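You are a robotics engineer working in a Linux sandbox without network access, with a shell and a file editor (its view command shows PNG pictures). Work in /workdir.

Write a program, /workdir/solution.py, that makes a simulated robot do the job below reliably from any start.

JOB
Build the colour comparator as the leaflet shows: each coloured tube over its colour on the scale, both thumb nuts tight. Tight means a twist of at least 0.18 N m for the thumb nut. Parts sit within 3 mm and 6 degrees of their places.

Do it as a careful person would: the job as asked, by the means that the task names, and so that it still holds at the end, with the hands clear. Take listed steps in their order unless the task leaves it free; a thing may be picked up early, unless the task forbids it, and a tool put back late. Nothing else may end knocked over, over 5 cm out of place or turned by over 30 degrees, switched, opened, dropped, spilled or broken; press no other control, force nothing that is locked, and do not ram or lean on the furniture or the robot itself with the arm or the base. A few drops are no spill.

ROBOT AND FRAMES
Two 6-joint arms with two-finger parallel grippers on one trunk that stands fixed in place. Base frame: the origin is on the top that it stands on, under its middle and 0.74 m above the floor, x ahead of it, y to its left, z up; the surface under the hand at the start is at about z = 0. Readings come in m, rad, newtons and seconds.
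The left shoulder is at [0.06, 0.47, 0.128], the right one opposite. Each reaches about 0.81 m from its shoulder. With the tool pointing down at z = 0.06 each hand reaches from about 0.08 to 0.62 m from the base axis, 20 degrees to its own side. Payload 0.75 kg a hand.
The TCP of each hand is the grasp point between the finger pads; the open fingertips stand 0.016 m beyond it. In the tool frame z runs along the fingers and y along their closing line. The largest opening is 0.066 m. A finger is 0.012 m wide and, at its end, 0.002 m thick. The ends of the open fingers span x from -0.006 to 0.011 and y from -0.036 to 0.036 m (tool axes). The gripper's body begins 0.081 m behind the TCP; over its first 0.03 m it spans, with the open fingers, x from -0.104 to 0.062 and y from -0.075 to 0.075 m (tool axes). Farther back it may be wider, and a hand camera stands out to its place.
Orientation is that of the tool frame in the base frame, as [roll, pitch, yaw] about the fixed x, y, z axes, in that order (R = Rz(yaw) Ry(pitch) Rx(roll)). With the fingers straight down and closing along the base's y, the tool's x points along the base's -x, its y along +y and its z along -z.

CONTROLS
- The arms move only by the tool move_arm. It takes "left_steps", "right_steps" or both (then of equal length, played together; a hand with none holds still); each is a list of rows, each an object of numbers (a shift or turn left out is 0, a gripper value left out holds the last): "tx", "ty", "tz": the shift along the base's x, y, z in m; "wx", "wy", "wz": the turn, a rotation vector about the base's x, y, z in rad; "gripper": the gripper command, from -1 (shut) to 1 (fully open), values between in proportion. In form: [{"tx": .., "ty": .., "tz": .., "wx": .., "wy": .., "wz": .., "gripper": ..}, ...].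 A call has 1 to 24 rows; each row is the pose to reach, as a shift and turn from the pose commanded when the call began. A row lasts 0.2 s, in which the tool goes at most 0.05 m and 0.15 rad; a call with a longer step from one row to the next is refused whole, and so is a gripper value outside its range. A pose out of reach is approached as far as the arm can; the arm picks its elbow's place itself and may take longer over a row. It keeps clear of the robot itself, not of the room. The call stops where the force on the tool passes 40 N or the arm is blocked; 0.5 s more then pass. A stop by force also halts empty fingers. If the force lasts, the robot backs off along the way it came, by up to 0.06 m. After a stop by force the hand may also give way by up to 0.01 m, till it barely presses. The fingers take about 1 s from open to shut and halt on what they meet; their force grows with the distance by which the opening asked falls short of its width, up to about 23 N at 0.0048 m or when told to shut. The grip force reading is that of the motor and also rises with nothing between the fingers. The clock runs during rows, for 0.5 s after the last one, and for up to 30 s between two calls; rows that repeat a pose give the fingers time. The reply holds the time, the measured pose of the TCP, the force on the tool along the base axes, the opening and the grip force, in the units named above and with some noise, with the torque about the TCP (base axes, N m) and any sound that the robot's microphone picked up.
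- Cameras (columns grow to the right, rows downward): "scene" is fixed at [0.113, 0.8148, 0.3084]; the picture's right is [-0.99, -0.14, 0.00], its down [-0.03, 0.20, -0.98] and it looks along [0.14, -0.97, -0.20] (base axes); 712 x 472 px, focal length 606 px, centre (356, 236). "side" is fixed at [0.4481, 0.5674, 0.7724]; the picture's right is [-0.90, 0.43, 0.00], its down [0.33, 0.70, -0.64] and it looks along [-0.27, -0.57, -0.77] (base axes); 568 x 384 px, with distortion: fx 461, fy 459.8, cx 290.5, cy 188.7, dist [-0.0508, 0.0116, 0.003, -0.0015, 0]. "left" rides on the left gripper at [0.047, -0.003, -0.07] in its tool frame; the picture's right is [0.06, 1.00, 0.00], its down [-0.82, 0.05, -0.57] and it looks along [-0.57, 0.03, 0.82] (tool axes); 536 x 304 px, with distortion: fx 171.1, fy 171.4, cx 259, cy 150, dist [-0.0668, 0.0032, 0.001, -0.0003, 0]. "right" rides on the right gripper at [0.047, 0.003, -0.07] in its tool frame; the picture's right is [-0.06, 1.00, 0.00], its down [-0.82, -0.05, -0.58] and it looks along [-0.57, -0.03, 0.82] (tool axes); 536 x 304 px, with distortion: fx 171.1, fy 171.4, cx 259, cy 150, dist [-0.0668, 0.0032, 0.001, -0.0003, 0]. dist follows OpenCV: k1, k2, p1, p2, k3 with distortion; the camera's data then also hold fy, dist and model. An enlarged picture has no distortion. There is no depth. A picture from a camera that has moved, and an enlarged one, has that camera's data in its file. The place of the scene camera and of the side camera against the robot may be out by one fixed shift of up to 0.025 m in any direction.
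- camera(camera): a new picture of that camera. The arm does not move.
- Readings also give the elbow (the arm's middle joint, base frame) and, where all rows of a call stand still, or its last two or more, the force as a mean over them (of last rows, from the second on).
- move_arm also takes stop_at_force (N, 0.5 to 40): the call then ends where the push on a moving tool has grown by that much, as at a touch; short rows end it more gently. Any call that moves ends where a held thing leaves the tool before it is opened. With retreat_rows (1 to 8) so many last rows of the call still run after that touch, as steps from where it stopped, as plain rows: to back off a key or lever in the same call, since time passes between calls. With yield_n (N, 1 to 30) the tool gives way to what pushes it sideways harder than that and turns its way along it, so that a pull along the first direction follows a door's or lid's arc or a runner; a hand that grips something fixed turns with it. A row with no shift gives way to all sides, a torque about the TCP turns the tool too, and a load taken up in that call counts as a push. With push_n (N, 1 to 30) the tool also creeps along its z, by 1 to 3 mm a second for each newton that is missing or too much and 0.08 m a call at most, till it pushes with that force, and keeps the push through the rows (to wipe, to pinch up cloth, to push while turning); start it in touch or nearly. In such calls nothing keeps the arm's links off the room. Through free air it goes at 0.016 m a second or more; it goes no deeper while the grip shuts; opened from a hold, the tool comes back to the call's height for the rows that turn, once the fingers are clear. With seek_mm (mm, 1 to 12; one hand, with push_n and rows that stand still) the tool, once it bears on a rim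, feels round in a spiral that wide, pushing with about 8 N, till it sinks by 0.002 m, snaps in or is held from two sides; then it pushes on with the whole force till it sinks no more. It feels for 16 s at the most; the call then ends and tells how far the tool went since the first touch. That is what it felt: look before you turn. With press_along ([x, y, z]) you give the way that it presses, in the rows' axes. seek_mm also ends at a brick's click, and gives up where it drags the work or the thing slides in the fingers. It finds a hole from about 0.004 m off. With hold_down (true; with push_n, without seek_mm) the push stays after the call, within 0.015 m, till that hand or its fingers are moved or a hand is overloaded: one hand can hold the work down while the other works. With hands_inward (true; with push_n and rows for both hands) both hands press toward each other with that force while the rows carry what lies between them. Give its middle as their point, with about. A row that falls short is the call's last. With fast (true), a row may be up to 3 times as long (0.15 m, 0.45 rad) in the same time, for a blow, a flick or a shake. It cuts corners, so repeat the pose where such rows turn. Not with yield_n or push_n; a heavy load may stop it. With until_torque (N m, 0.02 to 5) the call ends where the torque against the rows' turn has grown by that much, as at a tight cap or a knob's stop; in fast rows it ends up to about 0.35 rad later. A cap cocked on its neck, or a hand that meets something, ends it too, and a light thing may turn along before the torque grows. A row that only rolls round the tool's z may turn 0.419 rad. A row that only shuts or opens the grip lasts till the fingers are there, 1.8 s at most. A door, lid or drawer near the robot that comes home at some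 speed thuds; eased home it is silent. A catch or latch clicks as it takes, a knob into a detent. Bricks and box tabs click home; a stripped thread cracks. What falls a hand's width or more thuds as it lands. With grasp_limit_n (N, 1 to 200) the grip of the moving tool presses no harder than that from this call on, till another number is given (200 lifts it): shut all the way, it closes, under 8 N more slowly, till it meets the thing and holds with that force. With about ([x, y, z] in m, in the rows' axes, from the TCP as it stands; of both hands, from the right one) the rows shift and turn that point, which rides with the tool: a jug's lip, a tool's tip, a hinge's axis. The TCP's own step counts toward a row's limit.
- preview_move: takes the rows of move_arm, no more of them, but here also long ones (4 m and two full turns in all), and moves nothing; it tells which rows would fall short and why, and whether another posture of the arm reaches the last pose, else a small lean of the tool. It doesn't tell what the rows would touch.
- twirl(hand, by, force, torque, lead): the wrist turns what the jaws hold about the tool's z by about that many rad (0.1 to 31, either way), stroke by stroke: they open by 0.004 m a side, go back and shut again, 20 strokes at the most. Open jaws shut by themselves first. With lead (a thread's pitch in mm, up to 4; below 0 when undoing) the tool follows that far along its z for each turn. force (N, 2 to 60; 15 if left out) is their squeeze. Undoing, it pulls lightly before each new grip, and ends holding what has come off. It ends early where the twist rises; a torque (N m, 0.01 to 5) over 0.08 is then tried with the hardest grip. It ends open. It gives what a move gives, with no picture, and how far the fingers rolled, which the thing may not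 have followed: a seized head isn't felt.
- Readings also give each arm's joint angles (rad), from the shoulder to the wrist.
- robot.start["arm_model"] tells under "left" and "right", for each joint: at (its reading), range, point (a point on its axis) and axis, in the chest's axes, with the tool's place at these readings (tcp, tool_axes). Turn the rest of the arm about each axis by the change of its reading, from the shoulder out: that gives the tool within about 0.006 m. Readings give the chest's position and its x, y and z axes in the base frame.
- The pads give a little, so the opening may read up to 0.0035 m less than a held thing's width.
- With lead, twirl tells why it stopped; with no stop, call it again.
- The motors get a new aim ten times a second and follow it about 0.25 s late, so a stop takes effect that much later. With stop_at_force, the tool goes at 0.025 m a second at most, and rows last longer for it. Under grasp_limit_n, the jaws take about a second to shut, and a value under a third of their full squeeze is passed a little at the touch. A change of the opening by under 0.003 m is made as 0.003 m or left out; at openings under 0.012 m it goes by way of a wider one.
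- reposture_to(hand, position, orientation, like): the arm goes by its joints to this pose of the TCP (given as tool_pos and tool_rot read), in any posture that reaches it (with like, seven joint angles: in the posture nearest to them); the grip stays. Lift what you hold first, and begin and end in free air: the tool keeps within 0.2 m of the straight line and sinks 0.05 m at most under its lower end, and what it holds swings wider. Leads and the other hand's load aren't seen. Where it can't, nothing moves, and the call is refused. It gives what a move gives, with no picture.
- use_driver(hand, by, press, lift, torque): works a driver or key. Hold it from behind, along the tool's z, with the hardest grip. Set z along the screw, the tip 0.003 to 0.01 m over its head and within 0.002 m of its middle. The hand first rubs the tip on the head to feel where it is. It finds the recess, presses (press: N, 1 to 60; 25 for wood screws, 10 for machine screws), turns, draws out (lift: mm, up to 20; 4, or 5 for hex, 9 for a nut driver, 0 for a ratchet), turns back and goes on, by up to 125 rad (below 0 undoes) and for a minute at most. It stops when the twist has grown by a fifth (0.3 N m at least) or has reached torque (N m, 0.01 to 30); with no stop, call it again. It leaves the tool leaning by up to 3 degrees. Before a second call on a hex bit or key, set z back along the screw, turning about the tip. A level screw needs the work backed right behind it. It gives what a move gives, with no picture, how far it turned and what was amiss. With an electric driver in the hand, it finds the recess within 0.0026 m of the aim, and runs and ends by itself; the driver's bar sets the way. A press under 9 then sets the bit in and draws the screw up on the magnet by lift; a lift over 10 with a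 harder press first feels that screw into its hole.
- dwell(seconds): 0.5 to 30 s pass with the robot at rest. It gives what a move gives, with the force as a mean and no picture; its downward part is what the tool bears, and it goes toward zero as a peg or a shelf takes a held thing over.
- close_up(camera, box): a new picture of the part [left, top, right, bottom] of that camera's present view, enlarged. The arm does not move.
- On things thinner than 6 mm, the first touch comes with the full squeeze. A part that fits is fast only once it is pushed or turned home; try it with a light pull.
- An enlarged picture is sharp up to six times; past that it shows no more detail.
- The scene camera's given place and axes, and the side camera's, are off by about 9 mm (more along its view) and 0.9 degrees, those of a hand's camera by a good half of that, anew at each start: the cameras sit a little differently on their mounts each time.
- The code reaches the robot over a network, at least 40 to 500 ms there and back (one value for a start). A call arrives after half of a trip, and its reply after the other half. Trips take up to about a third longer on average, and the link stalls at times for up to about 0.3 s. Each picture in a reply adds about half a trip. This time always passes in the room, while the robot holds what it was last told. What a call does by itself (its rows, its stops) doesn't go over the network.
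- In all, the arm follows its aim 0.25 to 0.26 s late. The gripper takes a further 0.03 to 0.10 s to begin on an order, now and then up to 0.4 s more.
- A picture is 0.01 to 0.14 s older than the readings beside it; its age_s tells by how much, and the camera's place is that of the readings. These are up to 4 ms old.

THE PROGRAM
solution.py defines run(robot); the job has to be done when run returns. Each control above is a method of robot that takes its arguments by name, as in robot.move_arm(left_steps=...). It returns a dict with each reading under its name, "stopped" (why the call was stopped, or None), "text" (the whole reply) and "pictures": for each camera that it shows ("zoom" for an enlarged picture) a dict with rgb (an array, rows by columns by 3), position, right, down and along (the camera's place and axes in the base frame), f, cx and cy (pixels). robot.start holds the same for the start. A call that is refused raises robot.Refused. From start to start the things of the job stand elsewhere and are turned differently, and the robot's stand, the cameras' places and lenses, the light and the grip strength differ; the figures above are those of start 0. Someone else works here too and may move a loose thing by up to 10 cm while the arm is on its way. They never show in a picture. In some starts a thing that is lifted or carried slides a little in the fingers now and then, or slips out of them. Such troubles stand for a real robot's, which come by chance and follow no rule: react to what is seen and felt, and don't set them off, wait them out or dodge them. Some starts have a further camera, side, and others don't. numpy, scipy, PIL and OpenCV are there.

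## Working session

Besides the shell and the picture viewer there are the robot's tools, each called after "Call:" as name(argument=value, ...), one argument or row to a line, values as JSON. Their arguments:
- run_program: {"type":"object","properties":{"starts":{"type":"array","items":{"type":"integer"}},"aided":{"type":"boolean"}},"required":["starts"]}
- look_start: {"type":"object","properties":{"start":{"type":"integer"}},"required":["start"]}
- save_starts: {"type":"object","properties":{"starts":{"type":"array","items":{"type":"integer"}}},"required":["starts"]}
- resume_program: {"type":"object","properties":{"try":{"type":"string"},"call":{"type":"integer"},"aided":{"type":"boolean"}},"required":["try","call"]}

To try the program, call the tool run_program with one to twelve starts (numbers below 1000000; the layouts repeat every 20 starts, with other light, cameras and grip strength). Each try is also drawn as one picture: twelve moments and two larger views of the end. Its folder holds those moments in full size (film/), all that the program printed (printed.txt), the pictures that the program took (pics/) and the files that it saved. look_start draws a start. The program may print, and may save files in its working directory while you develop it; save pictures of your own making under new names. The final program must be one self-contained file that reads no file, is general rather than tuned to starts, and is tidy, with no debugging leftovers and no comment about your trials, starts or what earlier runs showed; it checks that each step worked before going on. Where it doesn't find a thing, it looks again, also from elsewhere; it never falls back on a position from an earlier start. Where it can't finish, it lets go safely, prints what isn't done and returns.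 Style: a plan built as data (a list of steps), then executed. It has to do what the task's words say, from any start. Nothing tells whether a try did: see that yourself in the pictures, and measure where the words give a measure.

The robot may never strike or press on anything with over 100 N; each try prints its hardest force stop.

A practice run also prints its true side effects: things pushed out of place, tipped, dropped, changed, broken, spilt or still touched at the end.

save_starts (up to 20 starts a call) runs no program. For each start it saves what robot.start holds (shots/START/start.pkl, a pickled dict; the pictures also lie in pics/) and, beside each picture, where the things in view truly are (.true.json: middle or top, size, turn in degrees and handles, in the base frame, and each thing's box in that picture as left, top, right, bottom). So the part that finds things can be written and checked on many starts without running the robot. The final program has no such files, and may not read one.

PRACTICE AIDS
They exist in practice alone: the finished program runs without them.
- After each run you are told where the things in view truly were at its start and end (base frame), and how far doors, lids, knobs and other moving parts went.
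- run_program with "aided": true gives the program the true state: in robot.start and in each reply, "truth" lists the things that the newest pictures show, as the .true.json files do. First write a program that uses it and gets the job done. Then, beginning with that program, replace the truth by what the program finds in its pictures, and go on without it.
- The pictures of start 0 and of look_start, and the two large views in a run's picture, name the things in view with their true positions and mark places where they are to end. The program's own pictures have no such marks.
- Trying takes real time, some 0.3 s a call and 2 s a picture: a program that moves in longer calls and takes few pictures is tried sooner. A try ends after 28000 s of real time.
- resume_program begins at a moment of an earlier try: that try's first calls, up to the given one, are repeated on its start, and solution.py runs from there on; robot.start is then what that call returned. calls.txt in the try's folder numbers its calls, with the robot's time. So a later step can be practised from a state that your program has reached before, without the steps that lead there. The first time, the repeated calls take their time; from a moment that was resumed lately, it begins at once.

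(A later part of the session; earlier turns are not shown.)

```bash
        for stage in range(tools.shape[1]):
            open_ways = np.flatnonzero(np.isfinite(strain) & (spare > 1 * MM))
            if len(open_ways):
                found = self.clearance(arm, tools[open_ways, stage], gap, carrying=[], ignore=ignore)
                spare[open_ways] = np.minimum(spare[open_ways], found)
        return np.where(spare > 1 * MM, strain + 4 * MM / spare.clip(1 * MM), np.inf)

    def ways_to_take(self, arm, part, grasp):
        """The strain of taking the part with this grasp, for each of its symmetries."""
        tools = part.pose() @ part.kind.symmetries() @ grasp
        top = max(self.HOVER, part.seat.entry.hover[2] * MM)
        return self.strain(arm, shift(z=np.array([0, 0.5, 1]) * top) @ tools[:, None], part.kind.opening * MM, [part])

    def ways_to_put(self, arm, part, grasp, seat, short=0):
        """The strain of seating the part from this grasp, or of ending so much short, for each of its symmetries."""
        ways, entry = [], seat.entry
        for symmetry in part.kind.symmetries():
            lead = leading_end(symmetry @ grasp)
            stages = [shift(z=short), entry.pose(entry.gate, lead), entry.pose(entry.above, lead)]
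            ways.append(seat.pose() @ stages @ symmetry @ grasp)
        return self.strain(arm, np.array(ways), (part.kind.width + 8) * MM, [part])

    def choose_grasp(self, part, seat):
        """The least strain with which one arm can bring the part to the seat, that arm, and its grasp."""
        best = (np.inf, None, None)
        for grasp, cost in zip(*part.kind.grasps()):
            for arm in self.arms:
                if cost + 0.5 < best[0]:
                    strain = cost + self.ways_to_take(arm, part, grasp).min()
                    if strain < best[0]:
                        strain += self.ways_to_put(arm, part, grasp, seat).min()
                    if strain < best[0]:
                        best = (strain, arm, grasp)
        return best

    # -- checking

    def jostle(self, part):
        """Allow for a touch on the part having shifted what it stands in."""
        if part.parent is not None:
            part.parent.blur(spread_of((0.5, 0.5, 0), (0, 0, 0.15)))

    def spot(self, arm, part):
        """Look at a standing part and its holder, allowing for a small shift. Tells whether it was seen."""
        views, frames = self.photograph(arm, part.spots()), part.with_holder()
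        if part in self.register(arm, views, frames, 8, share=0.6):
            return True
        part.blur(part.kind.seated * 1.5)
        frames[0].blur(self.NUDGE)
        return part in self.register(arm, views, frames, 16)

    def aim_at(self, arm, part):
        if not self.spot(arm, part):
            raise self.missing(part)

    def check_grip(self, arm):
        if not arm.held.kind.fills(arm.gap):
            raise Trouble(f"the {arm.held.name} has left the fingers")

    def sits(self, arm, part, seat):
        """Whether a look, if need be from elsewhere, shows the part in the seat."""
        postures = []
        self.jostle(part)
        while not (self.spot(arm, part) and seat.holds(part)):
            note('not seated', mmdeg(inv(seat.pose()) @ part.pose()))
            if len(postures) == 2:
                return False
            postures.append(arm.q)
            part.blur(part.kind.seated)
            self.park(arm.partner)
            self.go_to_view(arm, apply(part.pose(), part.shape.centre), part.with_holder(), unlike=postures)
        note('seated', mmdeg(inv(seat.pose()) @ part.pose()))
        return True

    # -- taking and leaving

    def pick(self, arm, part, grasp):
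        kind = part.kind
        self.park(arm.partner)
        arm.grip(kind.opening * MM, grasp_limit_n=200)
        part.spin(kind.symmetries()[self.ways_to_take(arm, part, grasp).argmin()])
        self.go_to(arm, shift(z=self.HOVER) @ part.pose() @ grasp, rest=1)
        self.aim_at(arm, part)
        arm.slide(shift(z=20 * MM) @ part.pose() @ grasp, 0.06, free=True)
        self.aim_at(arm, part)
        arm.slide(part.pose() @ grasp, 0.04)
        note('grasp err', mmdeg(inv(part.pose() @ grasp) @ arm.pose()))
        arm.grip(0)
        if not kind.fills(arm.gap):
            raise Trouble(f"the fingers missed the {part.name}")
        off = to_twist(inv(grasp) @ inv(part.pose()) @ arm.pose()) * (1, 0, 1, 0, 1, 0)
        self.jostle(part)
        if part.parent is None:
            part.seat = Seat(None, part.pose(), FLAT)
        part.put(arm, inv(grasp @ from_twist(off)), np.zeros(6))
        part.blur(part.pad_noise((1, 0.25, 1), (0.4, 1.5, 0.3)))
        arm.held = part
        arm.slide(shift(z=part.seat.entry.hover[2] * MM) @ arm.pose(), 0.06)
        self.check_grip(arm)
        self.look(arm, [part], part.spots())
        note('in hand', mmdeg(part.relative() @ grasp), 'gap %.1f' % (arm.gap / MM))

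    def let_go(self, arm, seat):
        arm.relax()
        arm.grip((arm.held.kind.width + 9) * MM)
        arm.held.settle(seat)
        arm.held = None
        arm.slide(shift(z=25 * MM) @ arm.pose(), 0.06)
        arm.synchronise()

    def place(self, arm, seat):
        part = arm.held
        Insertion(self, arm, seat).run()
        self.let_go(arm, seat)
        if not self.sits(arm, part, seat):
            raise self.missing(part)

    def transfer(self, part, seat):
        """Bring a part from where it stands, or from the hand that holds it, into the seat."""
        if part.parent not in self.arms:
            if part.seat is seat and self.sits(self.free_arm(part.position()), part, seat):
                return
            strain, arm, grasp = self.choose_grasp(part, seat)
            if arm is None:
                raise Trouble(f"no arm can bring the {part.name} to its place")
            note('==', part.name.replace(' ', '_'), arm.name, 'strain %.1f' % strain, 'tilt %.0f' % (180 - lean(grasp) / DEG), 'at', grasp[:3, 3] / MM)
            self.pick(arm, part, grasp)
        self.place(part.parent, seat)

    def set_down(self, arm):
        """Leave what an arm holds on the nearest free spot of the bench."""
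        part = arm.held
        x, y, yaw = grid(np.arange(0.14, 0.5, 0.04), np.arange(-0.4, 0.41, 0.04), np.array([0, -0.6, 0.6]))
        places = pose(turn(2, heading(part.pose()) + yaw), np.c_[x, y, 0 * x])
        places = places[np.argsort(np.linalg.norm(places[:, :3, 3] - part.position(), axis=1) + 0.1 * np.abs(yaw))]
        tools = shift(z=25 * MM) @ places @ inv(part.relative())
        tools = tools[arm.solve(tools)[1] > 0.15]
        self.go_to_any(arm, tools[self.clearance(arm, tools) > 18 * MM])
        arm.slide(shift(z=-part.position()[2] - 2 * MM) @ arm.pose(), 0.02)
        self.let_go(arm, Seat(None, on_table(*part.position()[:2], heading(part.pose())), FLAT))

    def withdraw(self, arm):
        """Free an arm from whatever it was at, and raise it till it is clear."""
        arm.synchronise()
        if arm.held and not arm.held.kind.fills(arm.gap):
            arm.held.settle(arm.held.seat)
            arm.held = None
        if not arm.held and arm.gap < 32 * MM:
            arm.grip(arm.gap + 12 * MM, grasp_limit_n=200)
        tools = shift(z=np.arange(0, 0.14, 0.01)) @ arm.pose()
        tools = tools[:1 + np.cumprod(arm.solve(tools[1:])[1] > 0.03).sum()]
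        clear = np.flatnonzero(self.clearance(arm, tools, ignore=arm.partner.body()) > 12 * MM)
        best = clear[0] if len(clear) else len(tools) - 1
        if best:
            arm.slide(tools[best], 0.05)

    # -- turning nuts

    def free_roll(self, arm, nut):
        """Tool poses round the nut's head for the longest roll that this arm can make there."""
        tool = pose(pointing(0, 0), nut.position((0, 0, NUT_GRIP_Z)))
        tools = tool @ pose(turn(2, np.linspace(-2.8, 2.8, 29) - arm.solve(tool)[0][5]))
        spare = self.clearance(arm, tools, 40 * MM, ignore=self.riders(nut.parent) + arm.partner.body())
        free = (spare > 10 * MM) & (arm.solve(shift(z=15 * MM) @ tools)[1] > 0.03)
        return max((tools[run[free[run]]] for run in np.split(np.arange(len(tools)), np.flatnonzero(~free))), key=len)

    def centre_on(self, arm, nut):
        """Bring the open fingers round the nut's head, with the wrist's axis on the stud."""
        for attempt in range(4):
            nut.blur(spread_of((0.05, 0.05, 0.7), 0))
            self.jostle(nut)
            self.aim_at(arm, nut)
            goal = nut.position((0, 0, NUT_GRIP_Z))
            note('centre', (arm.position() - goal) / MM)
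            if np.linalg.norm((arm.position() - goal) * (1, 1, 0.5)) < (1.3 + 0.3 * attempt) * MM:
                return
            arm.slide(pose(pointing(heading(arm.pose()) + np.pi, 0), goal), 0.04)
            arm.relax()

    def run_down(self, arm, nut, seat, first, last):
        """Turn the nut with a light grip, stroke by stroke, till it meets the bar. Returns the idle torque."""
        idle, turned = [], 0
        while turned < 70:
            arm.roll(first, 0.4)
            self.centre_on(arm, nut)
            arm.grip(0, grasp_limit_n=10)
            if not NUT.fills(arm.gap):
                raise Trouble("the fingers missed the nut")
            reply = arm.roll(last, 0.3, until_torque=0.1)
            turned += max(arm.q[5] - first, 1)
            height = (inv(seat.pose()) @ nut.pose())[2, 3] / MM
            note('stroke', 'turned %.1f height %.1f' % (turned, height), reply[arm.name + "_moment"][2], (reply['stopped'] or '')[:18])
            arm.grip(38 * MM, grasp_limit_n=200)
            if not reply["stopped"]:
                idle.append(reply[arm.name + "_moment"][2])
                continue
            arm.synchronise()
            if height < 2.5:
                return np.median(idle or [0.06])
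        raise Trouble("the nut does not run down")

    def pull_tight(self, arm, nut, first, idle):
        """Turn the nut on with the full grip, in small steps, till the twist is well above what is asked."""
        for _ in range(3):
            arm.roll(first + self.random.uniform(0, 0.5), 0.4)
            self.centre_on(arm, nut)
            arm.grip(0)
            twists = [0, 0]
            while len(twists) < 27 and np.mean(twists[-2:]) < 1.4 * TIGHT:
                reply = arm.send(np.tile(arm.aim + (0, 0, 0, 0, 0, 0.03), (2, 1)))
                twists.append(reply[arm.name + "_moment"][2] - idle)
            note('twists', np.array(twists[2:]), 'friction', idle)
            arm.relax()
            arm.grip(38 * MM)
            if np.convolve(twists, (0.5, 0.5)).max() > 1.25 * TIGHT:
                return
        raise Trouble("the nut did not come tight")

    def tighten(self, nut, seat):
        rolls = {arm: self.free_roll(arm, nut) for arm in self.arms}
        arm = max(self.arms, key=lambda arm: len(rolls[arm]) - 30 * np.linalg.norm(arm.kin.shoulder - nut.position()))
        if len(rolls[arm]) < 5:
            raise Trouble("no arm has room to turn the nut")
        first, last = arm.solve(rolls[arm][[0, -1]])[0][:, 5]
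        note('tighten', arm.name, 'roll %.1f %.1f' % (first, last))
        self.park(arm.partner)
        arm.grip(38 * MM, grasp_limit_n=200)
        self.go_to(arm, shift(z=15 * MM) @ rolls[arm][0], rest=1)
        self.pull_tight(arm, nut, first, self.run_down(arm, nut, seat, first, last))
        arm.slide(shift(z=18 * MM) @ arm.pose(), 0.06)
        arm.synchronise()
        if not self.sits(arm, nut, seat):
            raise self.missing(nut)
EOF
cat > src/i_job.py <<'EOF'


# ---------------------------------------------------------------- the job

class Job(Handler):
    """The kit of the colour comparator, and the actions that the plan is made of."""

    TRIES = 7

    def __init__(self, robot):
        super().__init__(robot)
        self.leaflet = self.add("leaflet", leaflet_shape())
        self.block = self.add("comparator block", block_shape())
        self.rack = self.add("tube rack", rack_shape())
        rest = self.add("parts rest", rest_shape())
        self.add_part("top bar", BAR, Seat.on(rest, (0, 0, 14), FLAT), spread_of(0.3, (0.2, 0.05, 0.1)))
        self.add_part("screen", SCREEN, Seat.on(rest, (0, 48, 4), CLIPS), spread_of(0.3, (1, 0.05, 0.1)))
        self.tubes = [self.add_part("long cell", CELL, Seat.on(self.rack, (x, y, RACK_FLOOR_Z), RACK_HOLE),
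                                    spread_of(0.3, (0.4, 0.4, 0.01))) for x, y in RACK_HOLES]
        nuts = [self.add_part("thumb nut", NUT, Seat(None, np.eye(4), FLAT), np.zeros(6)) for _ in range(2)]
        self.sought = {self.leaflet: Sought("pale", 0.35, (-126, -53), xs=(0.38, 0.72), ys=(-0.22, 0.22), back=0),
                       self.block: Sought("dark", 0.3, (0, 180), (0, 180)),
                       self.rack: Sought("grey", 0.3, (0, 90), (0, 90)),
                       rest: Sought("grey", 0.25, (0, 360), (0, 180)),
                       **dict.fromkeys(nuts, Sought("brass", 0.08, ys=(-0.58, 0.58)))}
        self.lost = list(self.sought)
        self.seats, self.chosen = {}, {}

    # -- finding

    def look_around(self):
        for arm in self.arms:
            self.register(arm, self.photograph(arm), arm.fingers, tries=12)
            arm.synchronise()
        self.survey()

    def find_leaflet(self):
        """The leaflet is only in the way, as are the wall and whatever else stands in line with its back."""
        self.lose(self.leaflet)
        places = self.candidates(self.leaflet)
        if not places:
            self.survey(stray=1)
            raise Trouble("the leaflet was not found")
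        self.leaflet.put(None, places[0], self.ROUGH)
        self.lost.remove(self.leaflet)
        x = places[0][0, 3] / MM
        self.background.shape = boxes_shape(((x + 25, 2000), (-900, 900), (0, 150)),
                                            ((x + 100, 2000), (-900, 900), (0, 900)))

    def find_all(self, name):
        for thing in [thing for thing in self.lost if thing.name == name]:
            self.find(thing)

    def calibrate_arm(self, name):
        self.calibrate(self.left if name == "left" else self.right, self.block)

    def sort_tubes(self):
        """Name the tubes in the rack by their colours; the two clear ones are the long cells."""
        caps = [[(x + dx, y + dy, RACK_FLOOR_Z + TUBE_LENGTH - 3) for dx in (-4, 0, 4) for dy in (-4, 0, 4)]
                for x, y in RACK_HOLES]
        for colour, index in self.read_colours(self.rack, caps, (0, 0, 1)).items():
            tube = self.tubes[index]
            tube.name, tube.kind, tube.shape = f"{colour} tube", TUBE, TUBE.shape

    def read_scale(self):
        """Learn from the scale which pocket takes which colour, and lay out all seats on the block."""
        patches = [[(x + dx, SCALE_Y, SCALE_Z + dz) for dx in (-4, 4) for dz in np.arange(-3, 3.1, 0.5)] for x in POCKET_X]
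        places = {colour: ((POCKET_X[index], ROW_Y, FLOOR_Z), POCKET)
                  for colour, index in self.read_colours(self.block, patches, (0, -0.77, 0.64)).items()}
        note('scale', [(name, place[0][0]) for name, place in places.items()], [tube.name for tube in self.tubes])
        places.update({"slot": ((0, SLOT_Y, FLOOR_Z), SLOT),
                       "posts": ((0, ROW_Y, BAR_Z), STUDS),
                       "left stud": ((-STUD_X, ROW_Y, BAR_Z + BAR_HEIGHT + THREAD_START), THREAD),
                       "right stud": ((STUD_X, ROW_Y, BAR_Z + BAR_HEIGHT + THREAD_START), THREAD),
                       "test": ((CELL_X[0], ROW_Y, FLOOR_Z), BAR_HOLE),
                       "blank": ((CELL_X[1], ROW_Y, FLOOR_Z), BAR_HOLE)})
        self.seats = {name: Seat.on(self.block, *place) for name, place in places.items()}

    # -- building

    def install(self, name, place):
        """Put a part of this name, the handier if there are two, into its place on the block."""
        seat = self.seats[place]
        if place not in self.chosen:
            parts = [thing for thing in self.things if thing.name == name and thing not in self.chosen.values()]
            self.chosen[place] = min(parts, key=lambda part: len(parts) > 1 and self.choose_grasp(part, seat)[0])
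        self.transfer(self.chosen[place], seat)

    def screw_tight(self, place):
        home = Seat(self.block, self.seats[place].local @ shift(z=-THREAD_START * MM), THREAD)
        self.tighten(self.chosen[place], home)

    def stand_back(self):
        """Park both arms; one may have to wait for the other."""
        for arm in self.arms:
            with suppress(Trouble):
                self.park(arm)
        for arm in self.arms:
            self.park(arm)

    # -- troubles

    def perform(self, step):
        """Carry a step out. After a trouble, take stock and try again, in other postures."""
        for arm in self.arms:
            arm.shunned = []
        for attempt in range(self.TRIES):
            try:
                if attempt:
                    self.recover(grasp_anew=attempt % 2 == 0)
                return step.action(self, *step.arguments)
            except (Trouble, self.robot.Refused) as trouble:
                note('TROUBLE', trouble)
                print("trouble:", trouble)  # dev
                if attempt == self.TRIES - 1:
                    raise Trouble(str(trouble)) from trouble
                for arm in self.arms:
                    arm.shunned.append(arm.q)

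    def recover(self, grasp_anew):
        for arm in self.arms:
            self.withdraw(arm)
        if self.doubted:
            self.stand_back()
        for thing in list(self.doubted):
            self.find_again(thing)
        for arm in self.arms:
            if arm.held and grasp_anew:
                self.place(arm, arm.held.seat)

    def give_up(self):
        """Put what is in hand back, or else down on the bench, and take the hands clear."""
        self.doubted, self.lost = [], [thing for thing in self.lost if thing.parent is None]
        for arm in self.arms:
            for leave in (lambda: self.place(arm, arm.held.seat), lambda: self.set_down(arm)):
                with suppress(Trouble, self.robot.Refused):
                    self.withdraw(arm)
                    if arm.held:
                        leave()
        with suppress(Trouble, self.robot.Refused):
            self.stand_back()


@dataclass(frozen=True)
class Step:
    goal: str
    action: object
    arguments: tuple = ()


PLAN = [
    Step("look the bench over", Job.look_around),
    Step("find the leaflet", Job.find_leaflet),
    Step("find the comparator block", Job.find_all, ("comparator block",)),
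    *(Step(f"calibrate the {name} arm", Job.calibrate_arm, (name,)) for name in ("left", "right")),
    Step("place the leaflet more exactly", Job.find_leaflet),
    *(Step(f"find each {name}", Job.find_all, (name,)) for name in ("tube rack", "parts rest", "thumb nut")),
    Step("tell the tubes apart", Job.sort_tubes),
    Step("read the colour scale", Job.read_scale),
    Step("stand the screen in its slot", Job.install, ("screen", "slot")),
    *(Step(f"put the {colour} tube over its colour", Job.install, (f"{colour} tube", colour)) for colour in HUES),
    Step("lay the top bar on the posts", Job.install, ("top bar", "posts")),
    Step("set a thumb nut on the left stud", Job.install, ("thumb nut", "left stud")),
    Step("screw the left thumb nut tight", Job.screw_tight, ("left stud",)),
    Step("set a thumb nut on the right stud", Job.install, ("thumb nut", "right stud")),
    Step("screw the right thumb nut tight", Job.screw_tight, ("right stud",)),
    Step("make sure that the left nut has stayed tight", Job.screw_tight, ("left stud",)),
    Step("put a long cell in at TEST", Job.install, ("long cell", "test")),
    Step("put a long cell in at BLANK", Job.install, ("long cell", "blank")),
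    Step("take the hands clear", Job.stand_back),
]


def run(robot):
    job = Job(robot)
    for number, step in enumerate(PLAN):
        note('STEP', step.goal)
        try:
            job.perform(step)
        except Trouble as trouble:
            job.give_up()
            print(f"Stopped: {trouble}. Not done: " + "; ".join(left.goal for left in PLAN[number:]) + ".")
            return
    print("The colour comparator is built.")
EOF
cat > e1.py <<'EOF'
from sub import sub
sub('a_geometry.py',"from dataclasses import dataclass\n","from contextlib import suppress\nfrom dataclasses import dataclass, replace\n")
sub('a_geometry.py','''def grid(*axes):''','''def straight(start, end, spacing=4 * MM):
    """Poses along the straight way from start (left out) to end."""
    twist = to_twist(inv(start) @ end)
    count = int(max(np.linalg.norm(twist[:3]), 0.15 * np.linalg.norm(twist[3:])) / spacing) + 1
    return np.array([start @ from_twist(twist * (k + 1) / count) for k in range(count)])


def grid(*axes):''')
sub('b_things.py',"shape.post(x, y, (0, z + 35), 65)","shape.post(x, y, (0, z + 70), 85)")
f='d_arm.py'
sub(f,'''FULL_GAP = 66 * MM
''','''FULL_GAP = 66 * MM


class Trouble(Exception):
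    """Something did not work out as planned."""


def likeness(joints, postures):
    """A penalty for each row of joint angles that is near one of these postures."""
    return sum(3 * np.exp(-np.square(joints - q).sum(1) / 1.5) for q in postures)
''')
sub(f,'''        return reply


class Trouble(Exception):
    """A step did not work out as planned."""
''','''        return reply
''')
sub(f,'''        self.q = self.load = self.gap = self.held = self.partner = None
''','''        self.q = self.load = self.gap = self.held = self.partner = None
        self.shunned = []
''')
sub(f,'''            if reply["stopped"]:
                self.take_up_slack()
                raise Trouble(f"the {self.name} arm was stopped: {reply['stopped']}")
        if free:
            self.learn_trail(goals)
''','''            if reply["stopped"] or "out of reach" in reply["text"]:
                self.shunned.append(goals[-1])
                note(reply["text"].split("out of reach")[-1][:150])
                self.synchronise()
                raise Trouble(f"the {self.name} arm did not get through: {reply['stopped'] or 'out of reach'}")
        if free:
            self.learn_trail(goals)

    def slide(self, tool, speed, free=False):
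        self.follow(straight(self.pose(), tool), speed, rest=1, free=free)
''')
sub(f,'''        self.read_both(self.robot.reposture_to(hand=self.name, position=tool[:3, 3].tolist(),
                                               orientation=[float(a) for a in angles], like=like.tolist()))''',
'''        with suppress(self.robot.Refused):
            self.read_both(self.robot.reposture_to(hand=self.name, position=tool[:3, 3].tolist(),
                                                   orientation=[float(a) for a in angles], like=like.tolist()))''')
f='f_scene.py'
sub(f,'''def straight(start, end, spacing=8 * MM):
    """Poses along the straight way from start (left out) to end."""
    twist = to_twist(inv(start) @ end)
    count = int(max(np.linalg.norm(twist[:3]), 0.15 * np.linalg.norm(twist[3:])) / spacing) + 1
    return np.array([start @ from_twist(twist * (k + 1) / count) for k in range(count)])


''','')
sub(f,'''        self.things, self.lost, self.keep_out = [], [], []
        self.fixtures = [Frame(self.filter, None, np.eye(4), shape=stand_shape([arm.kin.shoulder for arm in self.arms]))]
''','''        self.things, self.lost, self.doubted = [], [], []
        self.stand = self.fixture(stand_shape([arm.kin.shoulder for arm in self.arms]))
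        self.low_air = self.fixture(boxes_shape(((-50, 600), (-600, 600), (0, 130))))
        self.background = self.fixture(boxes_shape(((410, 900), (-900, 900), (0, 270))))

    def fixture(self, shape):
        return Frame(self.filter, None, np.eye(4), shape=shape)
''')
sub(f,'''    def add_part(self, name, kind, holder=None, position=(0, 0, 0), sigmas=(0,) * 6):
        self.things.append(Part(self.filter, holder, pose(position=np.array(position) * MM), sigmas, kind, name))
''','''    def add_part(self, name, kind, seat, sigmas):
        self.things.append(Part(self.filter, name, kind, seat, sigmas))
''')
sub(f,'''        return [thing for thing in self.located() if not thing.rides_on(arm)] + self.fixtures + arm.partner.body()
''','''        return [thing for thing in self.located() if not thing.rides_on(arm)] + [self.stand] + arm.partner.body()

    def keep_out(self):
        """Zones that the arms stay out of: the back of the bench, and the low air while a thing may be anywhere."""
        return [self.background, self.low_air] if self.lost or self.doubted else [self.background]
''')
sub(f,'''        merit -= 0.12 * np.abs(joints - arm.q).max(-1, initial=0)
        for q in unlike:
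            merit -= 3 * np.exp(-np.square(joints - q).sum(1) / 1.5)
''','''        merit -= 0.12 * np.abs(joints - arm.q).max(-1, initial=0) + likeness(joints, [*unlike, *arm.shunned])
''')
sub(f,'''        low, high = points.min(1) - 0.09, points.max(1) + 0.09
        for frame in self.surroundings(arm) + self.keep_out:''','''        low, high = points.min(1) - 0.11, points.max(1) + 0.11
        for frame in self.surroundings(arm) + self.keep_out():''')
sub(f,'''                pads, rows = np.tile(padding, len(near)), np.repeat(near, len(padding))
''','''                pads = np.tile(padding, len(near)) + self.ARM_MARGIN * (frame in arm.partner.body())
                rows = np.repeat(near, len(padding))
''')
sub(f,'''    TRANSIT_MARGIN = 14 * MM
''','''    TRANSIT_MARGIN, ARM_MARGIN = 14 * MM, 15 * MM
''')
sub(f,'''    def route(self, arm, goal, start=None):
        """Tool poses along a free way to the goal, or None."""
        kin = arm.kin
        start = arm.pose() if start is None else start
        first, last = wrist_coordinates(kin, start), wrist_coordinates(kin, goal)
        ends = self.clearance(arm, np.array([start, goal]))
''','''    def route(self, arm, goal):
        """Tool poses along a free way to the goal, or None."""
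        kin, start = arm.kin, arm.pose()
        first, last = wrist_coordinates(kin, start), wrist_coordinates(kin, goal)
        ignore = [self.low_air] if self.clearance(arm, start[None]) < 0 else []
        ends = self.clearance(arm, np.array([start, goal]), ignore=ignore)
''')
sub(f,'''            if all((self.clearance(arm, tools[k::3]) >= needed[k::3]).all() for k in range(min(3, len(tools)))):''',
'''            if all((self.clearance(arm, tools[k::3], ignore=ignore) >= needed[k::3]).all() for k in range(3)):''')
sub(f,"(out, -side * bearing, 0.32, 0, 0, 0)","(out, -side * bearing, 0.34, 0, 0, 0)")
f='g_survey.py'
sub(f,'''        region = (self.X > sought.ahead[0]) & (self.X < sought.ahead[1]) & (np.abs(self.Y) < sought.aside)
''','''        region = (self.X > sought.xs[0]) & (self.X < sought.xs[1]) & (self.Y > sought.ys[0]) & (self.Y < sought.ys[1])
''')
s=open('src/'+f).read()
a=s.index('@dataclass(frozen=True)\nclass Sought'); b=s.index('    def survey(self')
s=s[:a]+'''@dataclass(frozen=True)
class Sought:
    """How a thing shows in the top view: its cue, the least score, the range of its turn (degrees), the
    turns that look alike from afar, the part of the bench where it may stand, and up to which y of its
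    own its outline can be seen."""

    cue: str
    least: float
    yaws: tuple = (0, 1)
    alike: tuple = (0,)
    xs: tuple = (-0.05, 0.62)
    ys: tuple = (-0.5, 0.5)
    back: float = np.inf

    def near(self, place):
        """The same for a thing that has been moved a little from a known place, and may carry parts by now."""
        (x, y), yaw = place[:2, 3], heading(place) / DEG
        return replace(self, least=0.12, yaws=(yaw - 42, yaw + 43), alike=(0,), xs=(x - 0.14, x + 0.14), ys=(y - 0.14, y + 0.14))


class Surveyor(Scene):
    """Finds the things on the bench."""

    STATIONS = ((0.22, 0.75, 0.38, 0, -0.2, 0), (0.4, 1.15, 0.36, -0.95, -0.2, 0),
                (0.37, 0.7, 0.37, 0.75, -0.15, 0), (0.42, 0.9, 0.36, -2.2, -0.1, 0))
    ROUGH = spread_of((7, 7, 0.2), (0.05, 0.05, 2.5))

    def __init__(self, robot):
        super().__init__(robot)
        self.shots, self.sought = [], {}

    def free_arm(self, point):
        """The arm that is nearer to the point, unless it holds something."""
        arm = self.left if point[1] > 0 else self.right
        return arm.partner if arm.held else arm

    def lose(self, thing):
        if thing not in self.lost:
            self.lost.append(thing)

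    def missing(self, thing):
        """The trouble of not seeing a thing where it should be; what it stands in is in doubt from now on."""
        if (thing.parent or thing) not in self.doubted:
            self.doubted.append(thing.parent or thing)
        return Trouble(f"the {thing.name} is not seen where it should be")

'''+s[b:]
a=s.index('    def candidates(self'); b=s.index('        self.park(arm.partner)\n        size =')
s=s[:a]+'''    def candidates(self, thing):
        return TopView(self.shots, self.located() + [self.stand]).matches(self.riders(thing), self.sought[thing])

    def find(self, thing):
        """Find a lost thing in the survey, and make sure of it by a close look."""
        sought = self.sought[thing]
        for place in self.candidates(thing):
            self.lost.remove(thing)
            self.doubted.append(thing)
            try:
                found = self.confirm(thing, [place @ on_table(0, 0, yaw * DEG) for yaw in sought.alike])
            except Trouble:
                found = False
            self.doubted.pop()
            if found:
                self.sought[thing] = sought if isinstance(thing, Part) else sought.near(thing.pose())
                return
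            self.lost.append(thing)
        self.survey(stray=1)
        raise Trouble(f"the {thing.name} was not found")

    def find_again(self, thing):
        """See whether a doubted thing still stands where it stood; if not, search for it."""
        if thing not in self.lost and not self.confirm(thing, [thing.pose()]):
            self.lose(thing)
            self.survey()
        if thing in self.lost:
            self.find(thing)
        self.doubted.remove(thing)

    def confirm(self, thing, places):
        """Tell at which of these places the thing stands, if at any, by its edges and those of long parts on it."""
        arm, postures = self.free_arm(places[0][:3, 3]), []
        frames = [rider for rider in self.riders(thing) if rider is thing or rider.kind in (BAR, SCREEN)]
'''+s[b:]
s=s.replace('arm = self.nearer_arm(target)','arm = self.free_arm(target)')
s=s.replace('''                raise Trouble(f"the {arm.name} camera does not make out the {landmark.name}")''','''                raise self.missing(landmark)''')
s=s.replace('''        raise Trouble(f"the colours on the {holder.name} could not be told apart")''','''        self.doubted.append(holder)
        raise Trouble(f"the colours on the {holder.name} could not be told apart")''')
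open('src/'+f,'w').write(s)
sub('i_job.py','''        self.doubted, self.lost = [], [thing for thing in self.lost if thing.parent is None]
''','''        self.doubted = []
''')
# dev
open('dev/hooks.py','a').write('''def doubt(I):
    if I.seat.holder is None: return ''
    (T,),J=I.scene.filter.predict(I.seat.holder,[I.part]); C=J@I.scene.filter.cov@J.T
    return np.round(np.sqrt(np.linalg.eigvalsh(C[:2,:2]).max())/MM,2)
''')
open('dev/main.py','w').write('''run=guarded(run)
''')
f='dev/fake.py'
sub(f,"def candidates(S,thing,sought):","def candidates(S,thing):")
sub(f,"[S.nuts.index(thing) if thing in S.nuts else 0]","[[t for t in S.things if t.name==thing.name].index(thing)]")
sub(f,"S.nearer_arm(","S.free_arm(")
s=open(f).read(); a=s.index('def persist('); b=s.index("if __name__")
open(f,'w').write(s[:a]+'''def perform(S,step):
    try: step.action(S,*step.arguments)
    except Trouble as e:
        note('TROUBLE',e)
        if any(a.held for a in S.arms): raise
M.Job.perform=perform
'''+s[b:])
EOF
python3 e1.py && python3 build.py main && ./fakeall.sh 0 1 2 3 4 5 6 7 8 9 10 11 12 13 14 15 16 17 18 19 2>&1 | sed -E 's/ (red|ora|yel|gre|tea|blu|pur)\// /g' | cut -c1-260
```

```text
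Traceback (most recent call last):
  File "/workdir/dev/fake.py", line 3, in <module>
    import solution as M
  File "/workdir/solution.py", line 2098, in <module>
    run=guarded(run)
        ^^^^^^^
NameError: name 'guarded' is not defined
--
Traceback (most recent call last):
  File "/workdir/dev/fake.py", line 3, in <module>
    import solution as M
  File "/workdir/solution.py", line 2098, in <module>
    run=guarded(run)
        ^^^^^^^
NameError: name 'guarded' is not defined

0: v8 v1 scr/R/1.7@2. L/1.7 L/1.7 L/1.7 L/1.8 L15/1.9 L15/1.9 L15/2.0 top/R/1.2@-2. thu/R15/2.0 TL thu/R/1.7 TR lon/L30/1.4 lon/L45/3.0

1: v8 v3 scr/R/1.7@2. L/1.7 L/1.7 L/1.7 L/1.7 L/1.9 L15/1.9 L15/1.9 top/R/1.2@-2. thu/R15/2.0 TL thu/R/1.7 TR lon/L30/1.5 lon/R45/2.6
```

```bash
cd /workdir && ls && cat dev/main.py && echo ---- && cat dev/hooks.py && echo ---- && cat build.py && cat fakeall.sh && wc -l src/*
```

```text
ag.py
build.py
dev
e1.py
fakeall.sh
grid.py
lay.py
mont.py
nt.sh
old
pic.py
pics
rp.py
runs
shots
sol.py
solution.py
src
src_v020
start0
sub.py
t1.py
t2.py
t3.py
t4.py
t5.py
t6.py
t7.py
t8.py
v
run=guarded(run)
----
# ======== dev hooks
import pickle, time, os, traceback
np.set_printoptions(precision=2,suppress=True,linewidth=200)
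DEV=dict(n=0,dir='.',draw=True,log=[],calls=0,verbose=True)
def note(*a):
    s=' '.join(str(x) for x in a); open(DEV['dir']+'/notes.txt','a').write('[%d] %s\n'%(DEV['calls'],s))
def mmdeg(T): return to_twist(T)/spread_of(1,1)
class Recorder:
    def __init__(s,robot): s.r=robot; s.start=robot.start; s.Refused=robot.Refused; s.truth={}; s.keep(robot.start); DEV['log'].append(('start',{},robot.start)); [p.update(tag=(0,c)) for c,p in robot.start['pictures'].items()]
    def keep(s,r):
        if r.get('truth') is not None: s.last_truth=r['truth']
    def __getattr__(s,name):
        f=getattr(s.r,name)
        def call(**k):
            r=f(**k); DEV['calls']+=1; s.keep(r)
            for c,p in r.get('pictures',{}).items(): p['tag']=(DEV['calls'],c)
            r2=dict(r); r2['pictures']={c:{**p,'rgb':cv2.imencode('.png',p['rgb'])[1]} for c,p in r.get('pictures',{}).items()}
            DEV['log'].append((name,k,r2)); return r
        return call
    def save(s): pickle.dump(DEV['log'],open(DEV['dir']+'/log.pkl','wb')); pickle.dump(DEV.get('fits'),open(DEV['dir']+'/fits.pkl','wb'))
def overlay(view,items,k=2,gamma=0.75):
    im=cv2.resize((255*(view.image[:,:,::-1]/255)**gamma).astype(np.uint8),None,fx=k,fy=k,interpolation=cv2.INTER_CUBIC)
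    for place,edges in items:
        px,n,rows,tol=view.edge_rows(place,*edges)
        if not len(px): continue
        off,st=view.nearest_edges(px,n,2.5*tol)
        for u,o,w,t in zip(px,off,st,tol):
            cv2.circle(im,tuple(((u+.5)*k*16-8).astype(int)),18,(0,255,0) if w>0 and abs(o)<t else (0,0,255),-1,cv2.LINE_AA,4)
    return im
def wire(view,im,place,shape,k=2,col=(255,0,255)):
    X=apply(place,shape.skin if len(shape.skin) else shape.corners); ok=view.shows(X)
    for u in view.project(X[ok]): cv2.circle(im,tuple(((u+.5)*k).astype(int)),2,col,-1)
_vinit=View.__init__
def vinit(self,p): _vinit(self,p); self.tag=p.get('tag')
View.__init__=vinit
_solve=EdgeFit.solve
def solve_dbg(self,tries,random):
    t=time.process_time(); out=_solve(self,tries,random); seen,info,pull,ag=out
    tw=np.concatenate([to_twist(inv(self.places[f])@T) for f,T in zip(self.frames,seen)]); DEV['n']+=1
    note('fit %d'%DEV['n'],'%.1fs'%(time.process_time()-t),' | '.join('%s %.2f/%.2f/%d d%s'%(f.name,*a,np.round(tw[b]/spread_of(1,1),1)) for f,a,b in zip(self.frames,ag,self.blocks)))
    F=list(self.places); DEV.setdefault('fits',[]).append(dict(n=DEV['n'],call=DEV['calls'],views=[v.tag for v in self.views],spread=self.spread,frames=[F.index(f) for f in self.frames],seen=seen,ag=ag,
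        places=[(f.name,self.places[f],f.slots is not None,F.index(f.parent) if f.parent in F else None,float(f.shape.centre[1])) for f in F]))
    if DEV['draw']:
        E=self.edges(tw); ims=[cv2.resize(overlay(v,list(zip(seen,E))),(1072,608)) for v in self.views]
        if len(ims)%2 and len(ims)>1: ims.append(ims[0]*0)
        M=ims[0] if len(ims)==1 else np.vstack([np.hstack(ims[i:i+2]) for i in range(0,len(ims),2)])
        cv2.imwrite(DEV['dir']+'/fit%03d.jpg'%DEV['n'],M,[cv2.IMWRITE_JPEG_QUALITY,88])
    return out
EdgeFit.solve=solve_dbg
def true_frame(t): return pose(turn(2,t['yaw']*DEG),(t['centre'][0],t['centre'][1],t['foot_top_z'][0]))
def truths(T,name): return [t for t in T if t['name']==name]
class FakeRobot:
    class Refused(Exception): pass
    def __init__(s,n): s.start=pickle.load(open('shots/%d/start.pkl'%n,'rb'))
def layout_truth(n):
    import glob,json; T={}
    for f in glob.glob('shots/%d/pics/*.true.json'%n):
        for t in json.load(open(f))['things']: T[(t['name'],tuple(t['centre']))]=t
    return list(T.values())
def unpack(r):
    return {**r,'pictures':{c:{**p,'rgb':p['rgb'] if p['rgb'].ndim==3 else cv2.imdecode(p['rgb'],1)} for c,p in r.get('pictures',{}).items()}}
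class Replay:
    class Refused(Exception): pass
    def __init__(s,run): s.L=pickle.load(open(run+'/log.pkl','rb')); s.start=s.L[0][2]; s.i=0
    def __getattr__(s,name):
        def call(**k):
            s.i+=1
            if s.i>=len(s.L) or s.L[s.i][0]!=name: raise SystemExit('replay ends at %d: %s'%(s.i,name))
            return unpack(s.L[s.i][2])
        return call
class Stub:
    def __init__(s,name,shape,slots): s.name,s.shape,s.slots,s.parent=name,shape,slots,None
    rides_on=Frame.rides_on
_SH={}
def shape_by_name(name,side=0):
    key=(name,side>0 if name=='finger' else 0)
    if key not in _SH:
        _SH[key]=(finger_shape(1 if side>0 else -1) if name=='finger' else palm_shape() if name in('left','right') else link_shape(300,35) if name=='limb' else stand_shape([(0.06,0.47,0.128),(0.06,-0.47,0.128)]) if name in('','stand')
          else tube_shape(CELL_LENGTH) if 'cell' in name else tube_shape(TUBE_LENGTH) if 'tube' in name else globals()[name.split()[-1]+'_shape']())
    return _SH[key]
_LOGS={}
def old_fit(run,rec,shapes={},at_seen=True):
    if run not in _LOGS: _LOGS[run]=pickle.load(open(run+'/log.pkl','rb'))
    views=[View(unpack(_LOGS[run][i][2])['pictures'][c]) for i,c in rec['views']]
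    F=[Stub(n,shapes.get(n) or shape_by_name(n,side),slice(0,6) if sl else None) for n,T,sl,par,side in rec['places']]
    for f,p in zip(F,rec['places']): f.parent=None if p[3] is None else F[p[3]]
    places={f:p[1] for f,p in zip(F,rec['places'])}; frames=[F[i] for i in rec['frames']]
    if at_seen: places.update(zip(frames,rec['seen']))
    return EdgeFit(views,frames,places,rec['spread'])
def old_fits(run): return pickle.load(open(run+'/fits.pkl','rb'))
def doubt(I):
    if I.seat.holder is None: return ''
    (T,),J=I.scene.filter.predict(I.seat.holder,[I.part]); C=J@I.scene.filter.cov@J.T
    return np.round(np.sqrt(np.linalg.eigvalsh(C[:2,:2]).max())/MM,2)
----
"""build.py [dev files...]: concatenates src/*.py (and dev files) into solution.py and sol.py"""
import sys,glob
parts=sorted(glob.glob('src/*.py'))
base=''.join(open(p).read() for p in parts)
open('sol.py','w').write(base+'\n\n'+open('dev/hooks.py').read())
extra=''.join('\n\n'+open('dev/%s.py'%n).read() for n in (['hooks']+sys.argv[1:] if sys.argv[1:] else []))
open('solution.py','w').write(base+extra)
#!/bin/bash
export OMP_NUM_THREADS=1 OPENBLAS_NUM_THREADS=1
mkdir -p v/f0 v/f1
a=(); b=(); i=0; for n in "$@"; do if ((i++%2)); then b+=($n); else a+=($n); fi; done
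FD=v/f0 python3 dev/fake.py ${a[@]} > v/f0/out.txt 2>&1 & FD=v/f1 python3 dev/fake.py ${b[@]} > v/f1/out.txt 2>&1; wait
grep -h -A12 -E 'Traceback|Stopped|File' v/f?/out.txt
python3 - <<'PY'
import re
for d in('v/f0','v/f1'):
    out=''
    for l in open(d+'/notes.txt'):
        l=l.split('] ',1)[1].strip()
        if l.startswith('####'): out+='\n'+l.split()[-1]+':'
        elif l.startswith('=='):
            w=l.split(); out+=' %s/%s%s/%s'%(w[1][:3],w[2][0].upper(),w[6] if w[6]!='0' else '',w[4])
            if w[1] in('screen','top_bar'): out+='@'+l.split('[')[1].split()[0]
        elif l.startswith('TROUBLE'): out+=' !!'+l[8:]+'!!'
        elif l.startswith('tighten'): out+=' T'+l[8].upper()+('' if '-2.8 2.8' in l else l.split('roll')[1])
        elif l.startswith('VIEW'): out+=' v'+l.split()[-1]
        elif l.startswith('relay'): out+=' RELAY'
    print(out)
PY
  196 src/a_geometry.py
  161 src/b_things.py
  103 src/c_filter.py
  133 src/c_parts.py
  254 src/d_arm.py
  181 src/e_vision.py
  227 src/f_scene.py
  201 src/g_survey.py
  359 src/h_handling.py
  184 src/i_job.py
 1999 total
```

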